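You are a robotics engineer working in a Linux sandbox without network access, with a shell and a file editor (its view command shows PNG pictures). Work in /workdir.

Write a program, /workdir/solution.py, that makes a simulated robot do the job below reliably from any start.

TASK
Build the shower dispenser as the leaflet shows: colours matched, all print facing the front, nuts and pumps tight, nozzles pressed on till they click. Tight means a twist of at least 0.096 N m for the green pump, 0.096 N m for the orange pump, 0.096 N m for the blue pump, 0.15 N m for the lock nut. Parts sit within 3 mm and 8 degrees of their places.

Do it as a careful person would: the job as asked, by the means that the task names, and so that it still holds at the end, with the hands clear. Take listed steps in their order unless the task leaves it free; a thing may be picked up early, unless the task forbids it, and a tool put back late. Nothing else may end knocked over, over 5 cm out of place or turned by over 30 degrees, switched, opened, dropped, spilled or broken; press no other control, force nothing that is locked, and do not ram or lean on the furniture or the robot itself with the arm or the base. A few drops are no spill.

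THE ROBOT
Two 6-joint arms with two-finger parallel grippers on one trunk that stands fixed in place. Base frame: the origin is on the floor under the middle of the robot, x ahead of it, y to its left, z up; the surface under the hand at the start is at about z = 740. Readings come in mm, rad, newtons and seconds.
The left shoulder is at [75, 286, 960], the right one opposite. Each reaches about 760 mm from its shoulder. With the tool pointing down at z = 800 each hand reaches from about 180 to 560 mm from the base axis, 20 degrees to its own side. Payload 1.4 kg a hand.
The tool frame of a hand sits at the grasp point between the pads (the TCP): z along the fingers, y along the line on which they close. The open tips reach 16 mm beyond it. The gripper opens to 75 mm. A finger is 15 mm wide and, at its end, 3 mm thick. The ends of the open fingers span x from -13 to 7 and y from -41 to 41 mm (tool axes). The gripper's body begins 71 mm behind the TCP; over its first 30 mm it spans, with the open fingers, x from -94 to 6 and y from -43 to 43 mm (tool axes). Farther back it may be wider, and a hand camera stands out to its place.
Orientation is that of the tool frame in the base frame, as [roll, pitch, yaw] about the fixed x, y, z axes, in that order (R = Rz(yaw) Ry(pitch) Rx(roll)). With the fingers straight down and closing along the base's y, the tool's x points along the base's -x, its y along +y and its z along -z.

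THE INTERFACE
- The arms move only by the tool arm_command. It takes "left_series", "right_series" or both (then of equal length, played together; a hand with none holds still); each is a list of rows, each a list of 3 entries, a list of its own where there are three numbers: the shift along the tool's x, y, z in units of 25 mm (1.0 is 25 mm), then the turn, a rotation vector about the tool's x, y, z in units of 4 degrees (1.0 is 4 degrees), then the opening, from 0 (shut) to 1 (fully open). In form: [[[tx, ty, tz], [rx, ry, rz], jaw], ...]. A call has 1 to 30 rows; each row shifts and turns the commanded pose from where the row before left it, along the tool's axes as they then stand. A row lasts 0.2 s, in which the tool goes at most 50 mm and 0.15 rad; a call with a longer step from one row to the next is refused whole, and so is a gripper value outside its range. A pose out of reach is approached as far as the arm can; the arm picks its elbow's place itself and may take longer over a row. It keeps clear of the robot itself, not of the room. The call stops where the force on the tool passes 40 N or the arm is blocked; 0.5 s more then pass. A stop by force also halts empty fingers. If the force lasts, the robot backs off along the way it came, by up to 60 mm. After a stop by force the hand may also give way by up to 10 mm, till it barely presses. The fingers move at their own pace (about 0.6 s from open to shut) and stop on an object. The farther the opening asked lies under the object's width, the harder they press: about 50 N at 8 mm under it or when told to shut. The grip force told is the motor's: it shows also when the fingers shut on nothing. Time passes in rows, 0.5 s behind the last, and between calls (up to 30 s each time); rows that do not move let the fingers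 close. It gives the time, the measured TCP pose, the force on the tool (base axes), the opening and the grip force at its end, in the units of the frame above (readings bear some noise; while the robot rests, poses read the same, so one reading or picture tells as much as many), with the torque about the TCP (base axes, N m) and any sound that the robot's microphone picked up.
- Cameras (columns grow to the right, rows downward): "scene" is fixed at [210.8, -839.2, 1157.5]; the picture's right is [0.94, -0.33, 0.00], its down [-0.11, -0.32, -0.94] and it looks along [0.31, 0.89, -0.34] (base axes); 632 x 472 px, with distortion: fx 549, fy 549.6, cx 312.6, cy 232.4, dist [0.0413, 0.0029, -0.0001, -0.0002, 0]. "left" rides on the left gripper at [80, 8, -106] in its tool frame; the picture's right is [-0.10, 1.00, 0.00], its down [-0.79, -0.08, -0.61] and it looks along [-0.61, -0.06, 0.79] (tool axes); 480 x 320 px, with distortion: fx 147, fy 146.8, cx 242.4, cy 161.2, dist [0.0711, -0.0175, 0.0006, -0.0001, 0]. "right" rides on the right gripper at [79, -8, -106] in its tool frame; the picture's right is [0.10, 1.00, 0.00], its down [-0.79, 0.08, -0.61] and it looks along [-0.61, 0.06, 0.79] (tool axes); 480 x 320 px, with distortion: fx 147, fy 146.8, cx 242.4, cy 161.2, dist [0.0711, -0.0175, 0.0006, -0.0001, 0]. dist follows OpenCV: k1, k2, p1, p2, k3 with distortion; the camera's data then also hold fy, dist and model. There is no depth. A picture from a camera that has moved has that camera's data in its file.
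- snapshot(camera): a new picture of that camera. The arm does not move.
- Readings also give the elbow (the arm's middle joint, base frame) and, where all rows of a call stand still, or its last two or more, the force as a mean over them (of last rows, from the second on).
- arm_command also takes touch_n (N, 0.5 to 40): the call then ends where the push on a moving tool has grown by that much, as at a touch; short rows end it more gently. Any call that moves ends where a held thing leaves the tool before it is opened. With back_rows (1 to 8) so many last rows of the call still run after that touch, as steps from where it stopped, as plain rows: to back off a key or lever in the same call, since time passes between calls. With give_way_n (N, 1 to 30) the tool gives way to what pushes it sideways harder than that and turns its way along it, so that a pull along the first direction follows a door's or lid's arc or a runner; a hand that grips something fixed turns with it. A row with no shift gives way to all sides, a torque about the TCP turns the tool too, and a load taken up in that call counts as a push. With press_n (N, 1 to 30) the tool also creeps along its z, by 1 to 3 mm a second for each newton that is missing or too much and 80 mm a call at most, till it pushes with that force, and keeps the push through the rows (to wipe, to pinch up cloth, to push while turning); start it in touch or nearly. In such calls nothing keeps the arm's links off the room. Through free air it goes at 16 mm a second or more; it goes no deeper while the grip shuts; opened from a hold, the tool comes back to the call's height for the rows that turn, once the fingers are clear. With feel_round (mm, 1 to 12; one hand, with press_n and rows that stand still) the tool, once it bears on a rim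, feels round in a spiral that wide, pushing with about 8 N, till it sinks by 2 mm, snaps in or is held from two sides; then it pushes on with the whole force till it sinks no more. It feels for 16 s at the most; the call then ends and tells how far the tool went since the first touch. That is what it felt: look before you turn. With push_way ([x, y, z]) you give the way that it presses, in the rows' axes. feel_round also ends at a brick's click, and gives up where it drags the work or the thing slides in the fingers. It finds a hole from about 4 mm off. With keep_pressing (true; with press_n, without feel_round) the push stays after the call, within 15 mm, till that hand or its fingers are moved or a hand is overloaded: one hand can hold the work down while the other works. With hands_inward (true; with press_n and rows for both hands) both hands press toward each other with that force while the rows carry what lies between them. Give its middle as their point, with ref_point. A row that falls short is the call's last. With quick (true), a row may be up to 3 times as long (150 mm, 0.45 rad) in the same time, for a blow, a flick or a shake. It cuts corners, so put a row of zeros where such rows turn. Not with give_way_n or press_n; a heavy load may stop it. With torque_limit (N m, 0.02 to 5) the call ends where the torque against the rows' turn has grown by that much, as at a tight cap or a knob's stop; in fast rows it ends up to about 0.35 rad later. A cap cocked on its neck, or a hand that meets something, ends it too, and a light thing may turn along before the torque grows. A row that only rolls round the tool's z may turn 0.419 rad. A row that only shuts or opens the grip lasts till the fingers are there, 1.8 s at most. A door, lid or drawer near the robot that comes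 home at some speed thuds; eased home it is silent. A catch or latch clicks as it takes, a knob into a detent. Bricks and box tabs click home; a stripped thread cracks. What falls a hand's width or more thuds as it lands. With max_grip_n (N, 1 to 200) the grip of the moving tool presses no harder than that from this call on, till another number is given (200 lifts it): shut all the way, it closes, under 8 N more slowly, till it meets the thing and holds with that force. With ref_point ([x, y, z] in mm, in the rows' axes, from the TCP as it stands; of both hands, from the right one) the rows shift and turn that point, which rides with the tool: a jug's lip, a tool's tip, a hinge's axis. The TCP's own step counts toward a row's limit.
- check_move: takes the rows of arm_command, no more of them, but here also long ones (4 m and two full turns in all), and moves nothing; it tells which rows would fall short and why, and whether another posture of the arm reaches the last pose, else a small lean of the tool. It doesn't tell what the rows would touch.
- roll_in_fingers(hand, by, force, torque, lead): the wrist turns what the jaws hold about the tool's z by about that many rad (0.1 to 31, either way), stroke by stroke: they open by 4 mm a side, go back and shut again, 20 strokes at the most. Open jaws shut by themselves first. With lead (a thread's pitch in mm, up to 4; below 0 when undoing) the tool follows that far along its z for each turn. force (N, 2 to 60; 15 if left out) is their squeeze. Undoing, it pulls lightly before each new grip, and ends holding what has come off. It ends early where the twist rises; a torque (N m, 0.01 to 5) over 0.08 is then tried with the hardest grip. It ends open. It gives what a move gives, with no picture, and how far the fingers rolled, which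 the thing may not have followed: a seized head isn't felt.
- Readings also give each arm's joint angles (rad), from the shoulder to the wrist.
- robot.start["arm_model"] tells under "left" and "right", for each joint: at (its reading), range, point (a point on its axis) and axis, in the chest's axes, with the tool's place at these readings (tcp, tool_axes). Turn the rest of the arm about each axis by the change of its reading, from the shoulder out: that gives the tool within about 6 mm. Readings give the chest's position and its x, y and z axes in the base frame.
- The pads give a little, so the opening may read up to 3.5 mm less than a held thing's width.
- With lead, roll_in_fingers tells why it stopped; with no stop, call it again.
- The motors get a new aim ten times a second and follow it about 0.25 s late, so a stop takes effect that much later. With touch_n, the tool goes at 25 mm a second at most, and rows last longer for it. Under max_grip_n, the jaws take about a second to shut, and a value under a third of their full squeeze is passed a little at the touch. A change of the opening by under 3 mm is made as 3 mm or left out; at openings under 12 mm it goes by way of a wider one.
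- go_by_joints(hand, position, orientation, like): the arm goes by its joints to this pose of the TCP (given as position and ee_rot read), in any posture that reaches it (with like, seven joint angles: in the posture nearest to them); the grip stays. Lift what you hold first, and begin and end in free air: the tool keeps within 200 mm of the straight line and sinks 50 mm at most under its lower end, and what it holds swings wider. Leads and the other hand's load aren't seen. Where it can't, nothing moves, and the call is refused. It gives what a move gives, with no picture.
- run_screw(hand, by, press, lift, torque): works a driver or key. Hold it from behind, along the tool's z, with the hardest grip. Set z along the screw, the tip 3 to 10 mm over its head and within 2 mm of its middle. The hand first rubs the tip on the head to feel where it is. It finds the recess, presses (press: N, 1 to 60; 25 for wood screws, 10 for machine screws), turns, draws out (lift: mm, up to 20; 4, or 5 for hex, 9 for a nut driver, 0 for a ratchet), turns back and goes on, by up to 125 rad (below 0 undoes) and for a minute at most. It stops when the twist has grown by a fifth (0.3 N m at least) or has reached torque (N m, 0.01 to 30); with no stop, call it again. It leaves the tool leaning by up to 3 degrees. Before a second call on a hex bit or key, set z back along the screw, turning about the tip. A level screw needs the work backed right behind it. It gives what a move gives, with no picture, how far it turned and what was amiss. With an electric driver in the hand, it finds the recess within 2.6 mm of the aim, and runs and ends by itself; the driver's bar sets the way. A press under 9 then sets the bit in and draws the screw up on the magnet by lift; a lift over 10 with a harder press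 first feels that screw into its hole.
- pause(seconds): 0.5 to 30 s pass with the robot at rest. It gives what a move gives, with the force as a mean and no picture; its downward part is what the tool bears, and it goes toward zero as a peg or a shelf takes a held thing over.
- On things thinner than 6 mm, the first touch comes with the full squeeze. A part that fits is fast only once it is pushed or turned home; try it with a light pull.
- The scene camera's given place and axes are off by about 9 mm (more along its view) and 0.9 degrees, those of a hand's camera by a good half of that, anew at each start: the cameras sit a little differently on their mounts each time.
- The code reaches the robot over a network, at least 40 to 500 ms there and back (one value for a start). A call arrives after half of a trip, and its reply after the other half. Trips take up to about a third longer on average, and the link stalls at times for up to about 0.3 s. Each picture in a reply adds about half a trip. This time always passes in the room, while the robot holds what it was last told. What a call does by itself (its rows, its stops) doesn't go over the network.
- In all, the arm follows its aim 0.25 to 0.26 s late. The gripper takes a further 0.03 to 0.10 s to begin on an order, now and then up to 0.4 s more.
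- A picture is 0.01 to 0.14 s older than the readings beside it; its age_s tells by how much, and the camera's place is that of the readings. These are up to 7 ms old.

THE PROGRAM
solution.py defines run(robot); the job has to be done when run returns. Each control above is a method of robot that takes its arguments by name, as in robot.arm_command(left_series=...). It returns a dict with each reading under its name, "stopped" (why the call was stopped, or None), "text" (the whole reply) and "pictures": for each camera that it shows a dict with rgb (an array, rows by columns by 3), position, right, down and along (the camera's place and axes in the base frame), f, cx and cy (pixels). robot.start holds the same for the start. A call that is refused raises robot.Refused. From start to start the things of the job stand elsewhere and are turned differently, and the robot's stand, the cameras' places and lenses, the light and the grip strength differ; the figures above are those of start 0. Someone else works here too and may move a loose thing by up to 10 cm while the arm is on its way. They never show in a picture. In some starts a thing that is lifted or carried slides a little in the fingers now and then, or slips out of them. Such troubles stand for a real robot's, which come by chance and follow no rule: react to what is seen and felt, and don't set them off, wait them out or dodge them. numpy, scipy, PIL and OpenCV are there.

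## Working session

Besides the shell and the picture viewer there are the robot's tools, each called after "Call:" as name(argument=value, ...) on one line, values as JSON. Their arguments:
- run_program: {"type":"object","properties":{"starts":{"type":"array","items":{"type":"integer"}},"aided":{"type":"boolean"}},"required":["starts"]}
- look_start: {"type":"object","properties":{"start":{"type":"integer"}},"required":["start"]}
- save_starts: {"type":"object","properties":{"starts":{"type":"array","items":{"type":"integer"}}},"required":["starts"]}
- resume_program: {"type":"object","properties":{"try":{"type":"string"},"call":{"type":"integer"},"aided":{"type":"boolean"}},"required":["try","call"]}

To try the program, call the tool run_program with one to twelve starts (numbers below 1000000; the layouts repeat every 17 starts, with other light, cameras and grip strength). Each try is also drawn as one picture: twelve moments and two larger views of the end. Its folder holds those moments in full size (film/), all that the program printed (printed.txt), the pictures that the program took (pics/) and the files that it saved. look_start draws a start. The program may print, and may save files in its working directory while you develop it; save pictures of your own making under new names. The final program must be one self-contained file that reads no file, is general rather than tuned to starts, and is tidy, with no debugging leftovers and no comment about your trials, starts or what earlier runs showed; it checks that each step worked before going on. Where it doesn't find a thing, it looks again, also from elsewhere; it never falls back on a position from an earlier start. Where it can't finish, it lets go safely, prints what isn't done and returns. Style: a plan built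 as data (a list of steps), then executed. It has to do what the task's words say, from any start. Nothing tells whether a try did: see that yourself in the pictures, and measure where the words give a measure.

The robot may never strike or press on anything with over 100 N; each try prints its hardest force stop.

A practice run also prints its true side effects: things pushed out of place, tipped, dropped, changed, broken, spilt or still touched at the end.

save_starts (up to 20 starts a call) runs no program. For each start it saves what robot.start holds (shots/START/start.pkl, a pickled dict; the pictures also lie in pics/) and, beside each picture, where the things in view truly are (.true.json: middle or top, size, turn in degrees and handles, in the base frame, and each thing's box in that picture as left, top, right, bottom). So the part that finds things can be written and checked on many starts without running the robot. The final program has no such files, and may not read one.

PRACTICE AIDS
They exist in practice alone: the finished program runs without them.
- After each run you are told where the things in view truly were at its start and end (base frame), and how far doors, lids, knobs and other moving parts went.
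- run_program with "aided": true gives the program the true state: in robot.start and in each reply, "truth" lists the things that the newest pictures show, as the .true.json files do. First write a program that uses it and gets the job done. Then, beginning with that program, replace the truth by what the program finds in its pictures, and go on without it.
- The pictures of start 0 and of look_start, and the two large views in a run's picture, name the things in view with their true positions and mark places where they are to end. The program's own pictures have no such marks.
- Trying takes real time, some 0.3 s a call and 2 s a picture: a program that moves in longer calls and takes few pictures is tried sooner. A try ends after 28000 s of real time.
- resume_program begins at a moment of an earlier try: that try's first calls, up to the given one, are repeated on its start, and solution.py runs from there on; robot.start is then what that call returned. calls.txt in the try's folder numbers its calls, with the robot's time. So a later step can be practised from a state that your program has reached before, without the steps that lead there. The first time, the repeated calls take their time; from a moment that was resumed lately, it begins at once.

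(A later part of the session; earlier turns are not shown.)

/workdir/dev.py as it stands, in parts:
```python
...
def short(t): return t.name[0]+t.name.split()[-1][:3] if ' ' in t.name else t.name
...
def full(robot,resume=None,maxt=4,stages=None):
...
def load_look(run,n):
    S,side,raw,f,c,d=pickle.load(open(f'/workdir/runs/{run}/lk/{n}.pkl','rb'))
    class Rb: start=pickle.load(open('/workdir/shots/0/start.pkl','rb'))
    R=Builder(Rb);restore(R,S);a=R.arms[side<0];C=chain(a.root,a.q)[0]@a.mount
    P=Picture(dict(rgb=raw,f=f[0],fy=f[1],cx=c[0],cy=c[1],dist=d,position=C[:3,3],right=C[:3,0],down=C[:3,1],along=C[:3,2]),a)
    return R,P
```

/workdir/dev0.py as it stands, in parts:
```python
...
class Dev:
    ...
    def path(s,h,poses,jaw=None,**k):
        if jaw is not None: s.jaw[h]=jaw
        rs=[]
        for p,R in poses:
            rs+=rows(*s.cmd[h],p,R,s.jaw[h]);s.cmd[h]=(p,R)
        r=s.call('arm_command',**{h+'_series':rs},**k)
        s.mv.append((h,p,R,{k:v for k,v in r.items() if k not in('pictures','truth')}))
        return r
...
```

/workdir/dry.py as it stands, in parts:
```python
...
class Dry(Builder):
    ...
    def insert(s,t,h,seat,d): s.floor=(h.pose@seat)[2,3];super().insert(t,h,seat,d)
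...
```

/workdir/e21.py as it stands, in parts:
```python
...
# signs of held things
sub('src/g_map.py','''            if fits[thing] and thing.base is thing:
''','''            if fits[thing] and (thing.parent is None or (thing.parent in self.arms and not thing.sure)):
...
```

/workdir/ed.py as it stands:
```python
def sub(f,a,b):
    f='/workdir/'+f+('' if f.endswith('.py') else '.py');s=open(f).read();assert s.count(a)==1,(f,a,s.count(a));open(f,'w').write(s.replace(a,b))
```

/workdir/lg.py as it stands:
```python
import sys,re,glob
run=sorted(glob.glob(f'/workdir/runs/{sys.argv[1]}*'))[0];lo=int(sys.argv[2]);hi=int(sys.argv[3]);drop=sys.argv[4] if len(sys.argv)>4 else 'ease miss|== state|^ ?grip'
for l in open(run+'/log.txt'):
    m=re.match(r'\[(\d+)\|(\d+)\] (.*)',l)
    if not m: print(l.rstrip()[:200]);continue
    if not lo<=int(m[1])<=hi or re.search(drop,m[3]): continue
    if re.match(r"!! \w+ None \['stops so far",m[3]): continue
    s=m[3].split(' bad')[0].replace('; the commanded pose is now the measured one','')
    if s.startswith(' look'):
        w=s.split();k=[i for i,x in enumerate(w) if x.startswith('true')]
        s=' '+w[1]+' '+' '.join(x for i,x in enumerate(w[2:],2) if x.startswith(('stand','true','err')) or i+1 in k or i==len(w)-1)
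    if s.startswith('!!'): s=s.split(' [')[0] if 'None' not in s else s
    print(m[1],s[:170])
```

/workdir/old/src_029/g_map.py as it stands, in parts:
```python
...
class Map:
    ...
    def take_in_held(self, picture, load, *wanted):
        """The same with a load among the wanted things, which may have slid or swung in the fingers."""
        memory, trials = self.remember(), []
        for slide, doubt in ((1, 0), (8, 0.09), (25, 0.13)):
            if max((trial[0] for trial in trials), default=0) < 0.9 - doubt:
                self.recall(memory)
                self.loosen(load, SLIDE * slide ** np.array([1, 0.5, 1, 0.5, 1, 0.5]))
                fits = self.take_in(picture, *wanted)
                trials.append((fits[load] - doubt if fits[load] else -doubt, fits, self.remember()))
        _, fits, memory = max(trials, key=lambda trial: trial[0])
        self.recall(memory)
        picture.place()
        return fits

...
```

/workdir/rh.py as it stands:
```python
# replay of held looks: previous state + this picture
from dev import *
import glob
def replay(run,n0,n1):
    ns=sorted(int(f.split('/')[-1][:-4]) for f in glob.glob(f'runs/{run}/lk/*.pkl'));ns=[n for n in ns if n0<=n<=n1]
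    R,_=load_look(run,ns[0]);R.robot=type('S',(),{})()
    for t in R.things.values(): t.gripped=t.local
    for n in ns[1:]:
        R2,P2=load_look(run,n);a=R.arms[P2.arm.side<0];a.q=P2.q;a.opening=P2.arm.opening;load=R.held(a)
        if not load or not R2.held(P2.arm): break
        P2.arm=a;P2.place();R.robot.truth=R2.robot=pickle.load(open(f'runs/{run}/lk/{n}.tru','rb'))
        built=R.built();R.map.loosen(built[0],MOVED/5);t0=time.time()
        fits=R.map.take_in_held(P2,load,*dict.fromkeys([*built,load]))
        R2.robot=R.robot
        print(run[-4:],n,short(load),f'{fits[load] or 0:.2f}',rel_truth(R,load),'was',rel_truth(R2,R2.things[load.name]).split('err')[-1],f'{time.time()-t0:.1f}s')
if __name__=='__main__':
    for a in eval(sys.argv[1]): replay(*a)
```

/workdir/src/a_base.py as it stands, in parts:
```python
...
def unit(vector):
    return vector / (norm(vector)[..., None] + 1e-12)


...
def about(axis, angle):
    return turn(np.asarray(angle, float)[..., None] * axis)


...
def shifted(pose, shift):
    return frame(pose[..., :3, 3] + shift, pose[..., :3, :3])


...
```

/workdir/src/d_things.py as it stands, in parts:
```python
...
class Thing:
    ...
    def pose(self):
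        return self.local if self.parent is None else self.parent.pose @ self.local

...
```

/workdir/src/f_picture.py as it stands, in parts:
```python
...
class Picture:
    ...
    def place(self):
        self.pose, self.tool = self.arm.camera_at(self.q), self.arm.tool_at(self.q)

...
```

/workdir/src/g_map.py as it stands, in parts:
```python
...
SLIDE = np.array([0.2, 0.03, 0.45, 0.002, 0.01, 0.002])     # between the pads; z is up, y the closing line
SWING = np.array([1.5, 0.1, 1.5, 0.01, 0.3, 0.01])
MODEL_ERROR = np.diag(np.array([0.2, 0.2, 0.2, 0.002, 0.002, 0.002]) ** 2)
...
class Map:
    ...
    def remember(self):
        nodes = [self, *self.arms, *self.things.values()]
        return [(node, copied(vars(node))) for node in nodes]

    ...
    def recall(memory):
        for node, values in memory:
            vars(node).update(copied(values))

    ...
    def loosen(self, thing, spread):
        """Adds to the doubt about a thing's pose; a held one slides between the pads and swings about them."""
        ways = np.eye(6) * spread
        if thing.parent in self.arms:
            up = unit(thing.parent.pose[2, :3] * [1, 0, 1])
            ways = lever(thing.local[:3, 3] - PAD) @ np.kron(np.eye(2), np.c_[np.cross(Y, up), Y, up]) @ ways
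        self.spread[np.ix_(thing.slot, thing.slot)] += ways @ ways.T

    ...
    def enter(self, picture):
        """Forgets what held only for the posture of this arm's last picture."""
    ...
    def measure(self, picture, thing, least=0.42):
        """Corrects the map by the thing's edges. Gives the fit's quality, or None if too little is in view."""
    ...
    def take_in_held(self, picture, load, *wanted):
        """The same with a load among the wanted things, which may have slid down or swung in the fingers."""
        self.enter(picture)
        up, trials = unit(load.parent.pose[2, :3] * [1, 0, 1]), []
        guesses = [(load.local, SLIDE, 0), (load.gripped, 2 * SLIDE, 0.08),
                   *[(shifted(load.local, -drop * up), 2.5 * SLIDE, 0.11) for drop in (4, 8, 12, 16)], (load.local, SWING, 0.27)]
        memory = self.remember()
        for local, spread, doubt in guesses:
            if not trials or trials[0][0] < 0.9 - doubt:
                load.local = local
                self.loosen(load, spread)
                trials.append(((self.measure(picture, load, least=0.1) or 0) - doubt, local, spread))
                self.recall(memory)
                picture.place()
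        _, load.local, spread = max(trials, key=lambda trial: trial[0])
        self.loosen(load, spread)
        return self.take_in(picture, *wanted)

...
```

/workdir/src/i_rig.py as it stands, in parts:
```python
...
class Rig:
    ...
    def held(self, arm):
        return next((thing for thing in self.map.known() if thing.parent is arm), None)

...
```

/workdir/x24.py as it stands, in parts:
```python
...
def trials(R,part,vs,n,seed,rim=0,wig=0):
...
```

```bash
cd /workdir && python3 rh.py "[('029_start1044',307,313),('029_start1043',507,517),('029_start1048',365,375),('029_start1048',759,767),('029_start1048',798,806),('029_start1050',730,738),('029_start1039',540,548),('029_start1052',55,62),('029_start1050',63,72),('029_start1043',377,385)]" 2>&1 | cut -c1-130
```

```text
1044 309 snut 0.48 true[115.7,8.1,154]y-46t1 err[-1.3,-0.1,0.6] was [2.5,-0.1,-8.8] 0.3s
1044 311 snut 0.49 true[106.7,7.6,151]y-46t7 err[-0.9,-0.3,-0] was [4.6,-0.4,-9.2] 0.3s
1044 313 snut 0.57 true[103.7,8.4,156]y-47t10 err[-0.5,-0.9,0.7] was [9,-0.7,-10.7] 0.3s
1043 509 fnut 0.67 true[-103.9,8.8,158]y116t1 err[0.9,-0.3,0.4] was [0.9,-0.3,0.4] 0.2s
1043 511 fnut 0.41 true[-103.9,8.8,143]y116t1 err[0.6,0.5,1.3] was [0.9,0.3,0.9] 0.4s
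1043 513 fnut 0.51 true[-105.9,7.8,135]y116t0 err[0.3,0.3,1] was [-4.6,3,15.6] 0.4s
1043 515 fnut 0.71 true[-105.9,7.8,135]y116t0 err[1.7,-0.6,-0.3] was [-4.7,3.4,15.9] 0.4s
1043 517 fnut 0.67 true[-105.9,7.8,135]y116t0 err[1.7,-0.8,-0.4] was [-4.8,2.9,16.1] 0.2s
1048 763 bnoz 0.56 true[64.1,-2.9,187]y1t1 err[-1,0.5,0.4] was [-1,0.5,0.4] 0.5s
1048 765 bnoz 0.50 true[63.1,-3.9,177]y1t1 err[-0.5,0.5,-0.3] was [-2.3,4.2,-4.1] 0.4s
1048 767 bnoz 0.54 true[64.1,-7.9,182]y1t3 err[-0.4,1.1,-0.5] was [-1.8,4.4,-4.3] 0.4s
1048 801 bnoz 0.69 true[62.1,-3.9,177]y-2t1 err[0.3,0.7,0] was [0.3,0.7,0] 0.3s
1048 804 bnoz 0.68 true[62.1,-2.9,164]y-2t1 err[0.6,0.7,-0.2] was [-0.5,4.8,-5.3] 0.3s
1050 736 bnoz 0.58 true[65,-5,190]y1t3 err[-0.6,0.8,1.7] was [-1.6,6,-4.5] 0.5s
1050 738 bnoz 0.51 true[65,-12,185]y0t3 err[-0.2,1.1,0.7] was [-0.7,5.5,-5.5] 0.4s
1039 546 gnoz 0.66 true[162.1,-169.9,33]y-94t0 err[1.4,-1.3,1.4] was [1.4,-1.4,-0.6] 0.3s
1052 59 gfla 0.96 true[-59,11,116]y0t1 err[-0.8,0.8,-0.8] was [-0.8,0.8,-0.8] 0.2s
1052 61 gfla 0.88 true[-61,6,100]y0t0 err[-0.1,0.9,-1] was [-0.1,0.9,-0.9] 0.1s
1050 65 gfla 0.66 true[-58,10,114]y0t1 err[1,0.8,-0.4] was [1,0.8,-0.4] 0.4s
1050 67 gfla 0.62 true[-61,10,103]y0t1 err[0.5,-0.1,0.7] was [0.5,-0.1,0.7] 0.5s
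1050 69 gfla 0.00 true[-62,8,103]y-1t2 err[-0.3,-0.7,-4.7] was [0.5,0.4,-0.1] 0.5s
1050 71 gfla 0.00 true[-63,8,102]y0t1 err[-0.3,-0.5,-4.8] was [0.4,0.5,-0.1] 0.6s
1043 383 bnam 0.61 true[61.4,-36.1,53]y0t2 err[-0.1,1.3,-0.2] was [0.2,-3.1,0.9] 0.4s
1043 385 bnam 0.71 true[61.4,-34.1,41]y0t16 err[0.5,0.5,0] was [0.5,-2.4,1.1] 0.3s
```

```bash
cd /workdir && cat > rh2.py <<'E'
from dev import *
import glob
np.set_printoptions(linewidth=200)
def probe(run,n0,n):
    R,_=load_look(run,n0);R2,P=load_look(run,n);a=R.arms[P.arm.side<0];a.q=P.q;a.opening=P.arm.opening;load=R.held(a)
    if not load or not R2.held(P.arm): return
    P.arm=a;P.place();M=R.map;M.enter(P);mem=M.remember();up=unit(a.pose[2,:3]*[1,0,1]);side=np.cross(Y,up);base=load.local
    def sc(local,sp):
        load.local=local;M.loosen(load,sp);r=M.measure(P,load,least=0.1) or 0;M.recall(mem);P.place();return r
    b=sc(base,SLIDE)
    rows=[[sc(shifted(base,r*(np.cos(t)*-up+np.sin(t)*side)),2.5*SLIDE*[2,1,1,1,1,1]) for t in np.arange(8)*np.pi/4] for r in (4,8)]
    return short(load),b,np.array(rows)
if __name__=='__main__':
    for a in eval(sys.argv[1]):
        r=probe(*a);print(a,r[0],f'{r[1]:.2f}',(100*r[2]).round().astype(int).tolist())
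E
python3 rh2.py "[('029_start1050',67,69),('029_start1044',307,309),('029_start1043',509,511),('029_start1043',511,513),('029_start1048',763,765),('029_start1050',694,696),('029_start1050',734,736),('029_start1043',381,383)]" 2>&1 | tail -9 | cut -c1-170
```

```text
('029_start1050', 67, 69) gfla 0.26 [[30, 31, 53, 60, 62, 36, 33, 32], [33, 38, 52, 54, 38, 34, 27, 33]]
('029_start1044', 307, 309) snut 0.51 [[56, 59, 45, 33, 39, 54, 18, 16], [58, 70, 23, 26, 39, 0, 18, 25]]
('029_start1043', 509, 511) fnut 0.41 [[39, 50, 54, 40, 34, 58, 54, 42], [46, 51, 41, 28, 24, 52, 43, 47]]
('029_start1043', 511, 513) fnut 0.49 [[57, 61, 66, 47, 29, 58, 60, 58], [56, 51, 68, 26, 21, 31, 69, 58]]
('029_start1048', 763, 765) bnoz 0.50 [[56, 55, 59, 49, 55, 54, 48, 54], [17, 54, 35, 15, 25, 52, 20, 17]]
('029_start1050', 694, 696) bnoz 0.47 [[56, 63, 62, 48, 48, 45, 47, 13], [23, 53, 58, 24, 28, 42, 21, 22]]
('029_start1050', 734, 736) bnoz 0.56 [[51, 55, 51, 22, 55, 59, 23, 30], [32, 60, 29, 29, 0, 51, 29, 27]]
('029_start1043', 381, 383) bnam 0.64 [[61, 63, 62, 43, 54, 68, 63, 54], [39, 37, 41, 40, 32, 51, 61, 37]]
```

```bash
cd /workdir && cat > e22.py <<'E'
from ed import sub
sub('src/g_map.py','''        guesses = [(load.local, SLIDE, 0), (load.gripped, 2 * SLIDE, 0.08),
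                   *[(shifted(load.local, -drop * up), 2.5 * SLIDE, 0.11) for drop in (4, 8, 12, 16)], (load.local, SWING, 0.27)]
''','''        guesses = [(load.local, SLIDE, 0), (load.gripped, 2 * SLIDE, 0.08), (load.local, SWING, 0.27)]     # with their doubts
        guesses += [(shifted(load.local, -drop * up), SLID, 0.14) for drop in (4, 8, 12, 16)]
        guesses += [(shifted(load.local, shift), SLID, 0.25) for shift in about(Y, np.arange(1, 8) * np.pi / 4) @ (-5 * up)]
''')
sub('src/g_map.py','''SWING = np''','''SLID = np.array([1, 0.08, 1.1, 0.005, 0.025, 0.005])
SWING = np''')
sub('src/g_map.py','which may have slid down or swung','which may have slid or swung')
E
PYTHONPATH=. python3 e22.py; python3 rh.py "[('029_start1044',307,313),('029_start1043',507,517),('029_start1048',759,767),('029_start1050',730,738),('029_start1050',694,704),('029_start1050',63,72)]" 2>&1 | cut -c1-130; python3 lg.py 029_start1050 62 75 | cut -c1-120
```

```text
1044 309 snut 0.48 true[115.7,8.1,154]y-46t1 err[-1.3,-0.1,0.6] was [2.5,-0.1,-8.8] 0.5s
1044 311 snut 0.49 true[106.7,7.6,151]y-46t7 err[-0.9,-0.3,-0] was [4.6,-0.4,-9.2] 0.5s
1044 313 snut 0.57 true[103.7,8.4,156]y-47t10 err[-0.5,-0.9,0.7] was [9,-0.7,-10.7] 0.5s
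1043 509 fnut 0.67 true[-103.9,8.8,158]y116t1 err[0.9,-0.3,0.4] was [0.9,-0.3,0.4] 0.2s
1043 511 fnut 0.41 true[-103.9,8.8,143]y116t1 err[0.6,0.5,1.3] was [0.9,0.3,0.9] 0.5s
1043 513 fnut 0.51 true[-105.9,7.8,135]y116t0 err[0.3,0.3,1] was [-4.6,3,15.6] 0.6s
1043 515 fnut 0.71 true[-105.9,7.8,135]y116t0 err[1.7,-0.6,-0.3] was [-4.7,3.4,15.9] 0.6s
1043 517 fnut 0.67 true[-105.9,7.8,135]y116t0 err[1.7,-0.8,-0.4] was [-4.8,2.9,16.1] 0.4s
1048 763 bnoz 0.56 true[64.1,-2.9,187]y1t1 err[-1,0.5,0.4] was [-1,0.5,0.4] 0.7s
1048 765 bnoz 0.50 true[63.1,-3.9,177]y1t1 err[-0.5,0.5,-0.3] was [-2.3,4.2,-4.1] 0.7s
1048 767 bnoz 0.54 true[64.1,-7.9,182]y1t3 err[-0.4,1.1,-0.5] was [-1.8,4.4,-4.3] 0.7s
1050 736 bnoz 0.58 true[65,-5,190]y1t3 err[-0.6,0.8,1.7] was [-1.6,6,-4.5] 0.6s
1050 738 bnoz 0.51 true[65,-12,185]y0t3 err[-0.2,1.1,0.7] was [-0.7,5.5,-5.5] 0.6s
1050 696 bnoz 0.47 true[64,-6,188]y4t1 err[-0.1,-0.7,1.5] was [-1.4,3.4,-4.7] 0.7s
1050 698 bnoz 0.46 true[66,-10,184]y4t22 err[-1.1,0.3,1.7] was [-1.9,2.9,-7.1] 0.7s
1050 700 bnoz 0.45 true[65,-8,185]y4t23 err[-0.8,-0.2,1.9] was [-1.7,2.5,-7.1] 0.7s
1050 702 bnoz 0.00 true[66,-9,183]y5t23 err[-0.6,0.3,2] was [-2.1,5.2,-8.2] 0.6s
1050 704 bnoz 0.46 true[63,-10,181]y4t18 err[-0.9,-0.9,1.7] was [-2.6,4.8,-7.9] 0.7s
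1050 65 gfla 0.66 true[-58,10,114]y0t1 err[1,0.8,-0.4] was [1,0.8,-0.4] 0.6s
1050 67 gfla 0.62 true[-61,10,103]y0t1 err[0.5,-0.1,0.7] was [0.5,-0.1,0.7] 0.7s
1050 69 gfla 0.00 true[-62,8,103]y-1t2 err[-0.3,-0.7,-4.7] was [0.5,0.4,-0.1] 0.8s
1050 71 gfla 0.00 true[-63,8,102]y0t1 err[-0.3,-0.5,-4.8] was [0.4,0.5,-0.1] 0.8s
63  l gfla:.70 true[-190,-45,109]y42t0 err[-1.6,0.1,2.1]
65  l stand:.84 gfla:.66 true[-58,10,114]y0t1 err[1,0.8,-0.4]
65 insert green flask
67  l stand:.79 gfla:.62 true[-61,10,103]y0t1 err[0.5,-0.1,0.7]
69  l stand:.79 gfla:.60 true[-62,8,103]y-1t2 err[0.5,0.4,-0.1]
71  l stand:.78 gfla:.57 true[-63,8,102]y0t1 err[0.4,0.5,-0.1]
73  grope 25 at [-62.2,5.3,19.6] miss [-0.2,-2.7,-4.3] [-0.5,0.1,-0.1]
74  l stand:.77 gfla:.51 true[-63,7,85]y0t1 err[0.6,-0,0.1]
74  feel_in True [0,0,0] -5.3
```

```bash
cd /workdir && cat > /tmp/a.py <<'E'
import sys; sys.path.insert(0,'/workdir')
from rh import *
om=Map.measure
def m(s,p,t,least=.42):
    r=om(s,p,t,least)
    if t.name=='green flask': print(f'{r:.2f}',end=' ')
    return r
Map.measure=m
replay('029_start1050',63,70)
replay('029_start1050',67,70)
E
python3 /tmp/a.py | cut -c1-200
```

```text
0.65 0.63 0.64 0.45 0.33 0.28 0.58 0.65 0.64 0.52 0.50 0.64 0.65 0.66 1050 65 gfla 0.66 true[-58,10,114]y0t1 err[1,0.8,-0.4] was [1,0.8,-0.4] 0.6s
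0.62 0.62 0.22 0.65 0.39 0.28 0.33 0.54 0.61 0.61 0.45 0.44 0.65 0.63 0.62 1050 67 gfla 0.62 true[-61,10,103]y0t1 err[0.5,-0.1,0.7] was [0.5,-0.1,0.7] 0.7s
0.26 0.51 0.23 0.30 0.33 0.30 0.25 0.32 0.32 0.38 0.60 0.59 0.51 0.33 0.00 1050 69 gfla 0.00 true[-62,8,103]y-1t2 err[-0.3,-0.7,-4.7] was [0.5,0.4,-0.1] 0.8s
0.26 0.48 0.23 0.31 0.34 0.30 0.25 0.32 0.32 0.38 0.60 0.59 0.51 0.33 0.00 1050 69 gfla 0.00 true[-62,8,103]y-1t2 err[-0.3,-0.5,-5] was [0.5,0.4,-0.1] 0.8s
```

```bash
cd /workdir && cat > e23.py <<'E'
from ed import sub
sub('src/g_map.py','''                trials.append(((self.measure(picture, load, least=0.1) or 0) - doubt, local, spread))
''','''                quality = self.measure(picture, load, least=0.1) or 0
                trials.append((quality - doubt, load.local if doubt else local, spread))
''')
E
PYTHONPATH=. python3 e23.py; python3 rh.py "[('029_start1044',307,313),('029_start1043',507,517),('029_start1048',759,767),('029_start1050',730,738),('029_start1050',694,704),('029_start1050',63,75)]" 2>&1 | cut -c1-130 | awk '{print $1,$2,$3,$4,$6}' | paste - - 
```

```text
1044 309 snut 0.48 err[-1.3,-0.1,0.6]	1044 311 snut 0.49 err[-0.9,-0.3,-0]
1044 313 snut 0.57 err[-0.5,-0.9,0.7]	1043 509 fnut 0.67 err[0.9,-0.3,0.4]
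1043 511 fnut 0.41 err[0.6,0.5,1.3]	1043 513 fnut 0.51 err[0.3,0.3,1]
1043 515 fnut 0.48 err[6.7,-3.6,4]	1043 517 fnut 0.46 err[6.7,-3.8,4.2]
1048 763 bnoz 0.56 err[-1,0.5,0.4]	1048 765 bnoz 0.50 err[-0.5,0.5,-0.3]
1048 767 bnoz 0.54 err[-0.4,1.1,-0.5]	1050 736 bnoz 0.58 err[-0.6,0.8,1.7]
1050 738 bnoz 0.51 err[-0.2,1.1,0.7]	1050 696 bnoz 0.47 err[-0.1,-0.7,1.5]
1050 698 bnoz 0.46 err[-1.1,0.3,1.7]	1050 700 bnoz 0.45 err[-0.8,-0.2,1.9]
1050 702 bnoz 0.00 err[-0.6,0.3,2]	1050 704 bnoz 0.46 err[-0.9,-0.9,1.7]
1050 65 gfla 0.66 err[1,0.8,-0.4]	1050 67 gfla 0.62 err[0.5,-0.1,0.7]
1050 69 gfla 0.62 err[0.5,0.4,-0.3]	1050 71 gfla 0.57 err[0.5,0.6,-0.2]
1050 74 gfla 0.51 err[0.7,0,-0]	
```

```bash
cd /workdir && sed -i "s/green flask/first nut/; s/replay('029_start1050',63,70)/replay('029_start1043',507,517)/; /67,70/d" /tmp/a.py && python3 /tmp/a.py | cut -c1-200; python3 lk.py 029_start1043 "[511,515]" 1 "(160,60,340,200)"; cat lk.py | head -20
```

```text
0.67 0.67 0.34 0.27 0.21 0.29 0.67 1043 509 fnut 0.67 true[-103.9,8.8,158]y116t1 err[0.9,-0.3,0.4] was [0.9,-0.3,0.4] 0.3s
0.41 0.44 0.59 0.39 0.47 0.32 0.10 0.47 0.49 0.58 0.42 0.45 0.56 0.46 0.41 1043 511 fnut 0.41 true[-103.9,8.8,143]y116t1 err[0.6,0.5,1.3] was [0.9,0.3,0.9] 0.5s
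0.48 0.51 0.70 0.44 0.43 0.18 0.17 0.48 0.49 0.54 0.28 0.32 0.54 0.51 0.51 1043 513 fnut 0.51 true[-105.9,7.8,135]y116t0 err[0.3,0.3,1] was [-4.6,3,15.6] 0.6s
0.39 0.40 0.72 0.47 0.35 0.11 0.19 0.39 0.40 0.50 0.25 0.31 0.43 0.43 0.48 1043 515 fnut 0.48 true[-105.9,7.8,135]y116t0 err[6.7,-3.6,4] was [-4.7,3.4,15.9] 0.6s
0.44 0.40 0.39 0.32 0.39 0.38 0.16 0.33 0.45 0.34 0.35 0.41 0.42 0.39 0.46 1043 517 fnut 0.46 true[-105.9,7.8,135]y116t0 err[6.7,-3.8,4.2] was [-4.8,2.9,16.1] 0.5s
from dev import *
run=sys.argv[1];run=sorted(glob.glob(f'runs/{run}*'))[0][5:];ns=eval(sys.argv[2]);sc=float(sys.argv[3]) if len(sys.argv)>3 else 1;crop=eval(sys.argv[4]) if len(sys.argv)>4 else (80,0,400,240)
ims=[]
for n in ns:
    R,P=load_look(run,n);ims.append(overlay(R.map,P,sc=2,crop=crop,hand=False))
mont(ims,max(1,int(1400/(ims[0].shape[1]*sc))),sc,labels=ns)
```

View /workdir/v/m.png

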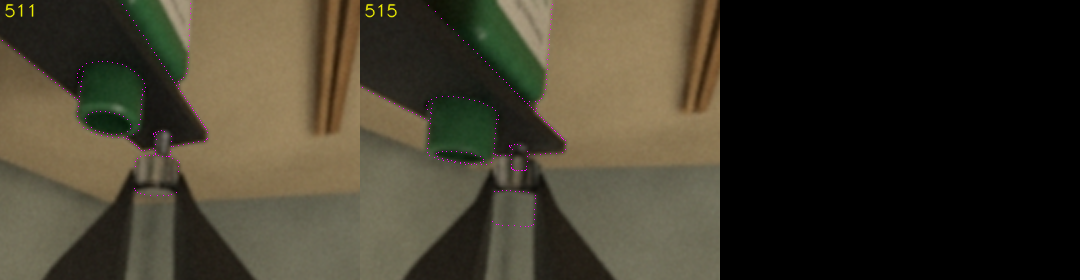

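```bash
cd /workdir && cat > e24.py <<'E'
from ed import sub
sub('src/g_map.py','''            if not trials or trials[0][0] < 0.9 - doubt:
''','''            doubt *= 0.45 / load.kind.least     # faint things fit wrong poses more easily
            if not trials or trials[0][0] < 0.9 - doubt:
''')
E
PYTHONPATH=. python3 e24.py; python3 rh.py "[('029_start1044',307,313),('029_start1043',507,517),('029_start1048',365,375)]" 2>&1 | cut -c1-130 | awk '{print $1,$2,$3,$4,$6}' | paste - - ; cat src/n_slide.py
```

```text
1044 309 snut 0.48 err[-1.3,-0.1,0.6]	1044 311 snut 0.49 err[-0.9,-0.3,-0]
1044 313 snut 0.57 err[-0.5,-0.9,0.7]	1043 509 fnut 0.67 err[0.9,-0.3,0.4]
1043 511 fnut 0.41 err[0.6,0.5,1.3]	1043 513 fnut 0.51 err[0.3,0.3,1]
1043 515 fnut 0.39 err[0.1,0.3,1.1]	1043 517 fnut 0.40 err[0.2,0,1.3]


# ---------------------------------------------------------------- sliding the stand
# A place of the stand is x, y and yaw.

FOOT = np.array([120.0, 44.0])
FACING, NEAREST, FARTHEST = -90 * DEG, 398.0, 485.0
SLIDING_FORCE = 3.5     # N, while the hand bears part of the stand's weight
FIXTURES = ("leaflet", "rack", "holder", "cradle", "bar")


def pose_at(places):
    return frame(places * [1, 1, 0] + TABLE * Z, about(Z, places[..., 2]))


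def footprint(thing):
    """Points round the thing as seen from above."""
    corners = apply(thing.pose, thing.kind.corners)[:, :2]
    corners = corners[ConvexHull(corners).vertices]
    ends = np.roll(corners, 1, 0)
    return subdivide(corners, ends, np.ceil(norm(ends - corners) / 12).astype(int))[0]


def gaps(places, points):
    """How far each point lies from the stand's foot at each place."""
    x, y = np.moveaxis(np.float32(points - places[..., None, :2]), -1, 0)
    cos, sin = np.float32(np.cos(places[..., 2:])), np.float32(np.sin(places[..., 2:]))
    return np.hypot(np.maximum(np.abs(cos * x + sin * y) - FOOT[0], 0), np.maximum(np.abs(cos * y - sin * x) - FOOT[1], 0))


def site_cost(places):
    """How poorly the hands can work on the stand there: it must face them, neither too near nor too far."""
    x, y, skew = places[..., 0], places[..., 1], np.abs(wrap(places[..., 2] - FACING))
    fit = (skew < 18 * DEG) & (x > NEAREST + 60 * skew) & (x < FARTHEST)
    return np.where(fit, ((x - NEAREST) / 70) ** 2 + np.abs(y) / 400 + 2 * skew, np.inf)


class SlidePlan:
    """The cheapest way of the stand to a good site: shift, spin, shift; and the loose things in that way."""

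    def __init__(self, stand, fixed, loose):
        self.fixed, self.prints = len(fixed), [footprint(thing) for thing in fixed + loose]
        start = np.r_[stand.pose[:2, 3], yaw_of(stand.pose)]
        self.at_start = self.sweep(start, start, 1)
        spots = grid(np.arange(NEAREST + 14, 600, 14), np.arange(-210, 211, 14), [0.0])
        best, self.corners, self.in_way = site_cost(start), np.array([start]), []
        for spin in (wrap(FACING - start[2]) + np.array([0, 2, -2]) * np.pi):
            if abs(spin) > 1.4 * np.pi:
                continue
            sites, pivots = spots + Z * (start[2] + spin), np.vstack([start, spots + Z * start[2]])
            at_site = self.sweep(sites, sites, 1) - 13
            usable = np.isfinite(site_cost(sites) + self.crowding(at_site, np.inf))
            sites, at_site = sites[usable], at_site[usable]
            turning = np.minimum(self.sweep(start, pivots, 10), self.sweep(pivots, pivots + Z * spin, 2 + int(abs(spin) * 10)))
            effort = 1.2 + abs(spin) / 3 + norm(pivots - start) / 300 + np.maximum(pivots[:, 0] - 470, 0) / 100
            for k in np.argsort(effort + self.crowding(turning, self.at_start))[:25]:
                turned = pivots[k] + Z * spin
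                clear = np.minimum(np.minimum(turning[k], self.sweep(turned, sites, 10)), at_site)
                costs = effort[k] + norm(sites - turned) / 300 + site_cost(sites) + self.crowding(clear, self.at_start)
                if costs.min(initial=np.inf) < best:
                    best, self.corners = costs.min(), np.array([start, pivots[k], turned, sites[costs.argmin()]])
                    self.in_way = [thing for thing, gap in zip(loose, clear[costs.argmin(), self.fixed:]) if gap < 14]
        if not np.isfinite(best):
            raise Trouble("there is no room to slide the stand to a good site")

    def sweep(self, start, end, count):
        """The least gap to each thing along straight ways."""
        places = np.linspace(*np.broadcast_arrays(start, end), count)
        return np.stack([gaps(places, points).min((0, -1)) for points in self.prints], -1)

    def crowding(self, clear, at_start):
        """Each loose thing in the way costs a carry; a fixed one bars it."""
        barred = (clear < np.minimum(7, at_start - 1))[..., :self.fixed].any(-1)
        cost = 2 * np.exp(-clear[..., :self.fixed] / 9).sum(-1)
        return np.where(barred, np.inf, cost + np.exp(-np.maximum(clear[..., self.fixed:] - 14, 0) / 4).sum(-1))

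    def places(self):
        """Places along the way, one for each row."""
        counts = (norm(np.diff(self.corners, axis=0) * [1, 1, 140]) / 11).round().astype(int)
        return np.vstack([self.corners[0], subdivide(self.corners[:-1], self.corners[1:], counts)[0], self.corners[-1]])


class Slider(Fitter):
    """Slides the stand, which is too heavy to lift, to where the hands can work on it."""

    def slide_stand(self, step):
        stand = self.things[step.part]
        for _ in range(14):
            loose = [thing for thing in self.map.known(stand) if thing.name.endswith(("flask", "nut", "nozzle"))]
            plan = SlidePlan(stand, [thing for thing in self.map.known() if thing.name in FIXTURES], loose)
            if plan.in_way:
                self.put_aside(plan.in_way[0], lambda spots: gaps(plan.places(), spots).min(0) > 65)
            elif len(plan.corners) > 1:
                self.slide_along(stand, plan.places())
            else:
                return
        raise Trouble("the stand did not get to its site")

    def longest_hold(self, stand, poses):
        """The arm and grasp that take the stand farthest along these poses, and how far."""
        space, choices = self.space(stand), []
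        for arm, grasp in itertools.product(self.arms, stand.kind.grasps):
            tools = poses @ grasp.pose
            costs = strain(arm, tools, HOVER)
            count = np.argmin(np.r_[np.isfinite(costs), False])
            room = space.arm_room(arm, arm.joints_for(tools[:count]), hand_skin(arm.side, 30))
            count = np.argmin(np.r_[room >= 6, False])
            if count > 1:
                choices.append((count + 8 * (count == len(poses)) - 3 * grasp.cost - 2 * costs[:count].mean(), arm, grasp, count))
        if not choices:
            raise Trouble("no grasp can slide the stand")
        return max(choices, key=lambda choice: choice[0])[1:]

    def slide_along(self, stand, places):
        """Grips the wall between two pockets and slides the stand as far along these places as that grip allows."""
        arm, grasp, count = self.longest_hold(stand, pose_at(places))
        if not self.close_on(stand, arm, grasp):
            return
        poses = pose_at(places[:count])
        tools = poses @ inverse(poses[0]) @ arm.pose
        corners = apply(poses, grid([-1, 1], [-1, 1], [0]) * [*FOOT, 0])
        forces = unit(np.diff(corners, axis=0)) * SLIDING_FORCE / 4
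        torques = np.cross(corners[1:] - apply(tools[1:], PAD)[:, None], forces) * Z / 1000
        self.ease(arm, arm.pose)
        self.drag_along(arm, arm.joints_for(tools[1:]), np.concatenate([forces, torques], -1).sum(1))
        self.let_go(arm, stand, pose_at(np.r_[stand.pose[:2, 3], yaw_of(stand.pose)]), RESTING * [0.3, 0.3, 1, 1, 1, 0.3])
        self.is_there(arm, stand)
```

```bash
cd /workdir && cp -r src old/src_031 && cat > solution.py <<'E'
import sys; sys.path.insert(0,'/workdir')
from dev import *
def run(robot): full(robot,maxt=12)
E
timeout 300 python3 dry.py "[3]" 7 | cut -c1-300; df -h /workdir | tail -1
```

```text
green nozzle, attempt 1: the green nozzle did not click
3 924s 119pics cpu21 fnut:R10 park stand:R10 >[510,-98]-133 stand:R10 >[440,-112]-90 gfla:L25 ofla:L15 park ofla:R25 bfla:R25 gnam:L50 onam:L45 bnam:L45 bar:R10 fnut:R20 wR10/158 snut:R10 wR0/232 gpum:R30 wR10/218 opum:R30 wR0/232 bpum:R30 wR0/232 gnoz:R20 soft3.5 gnoz:R20 soft3.5 onoz:R10 park onoz
/dev/vda        252G  7.2G   75G   9% /
```

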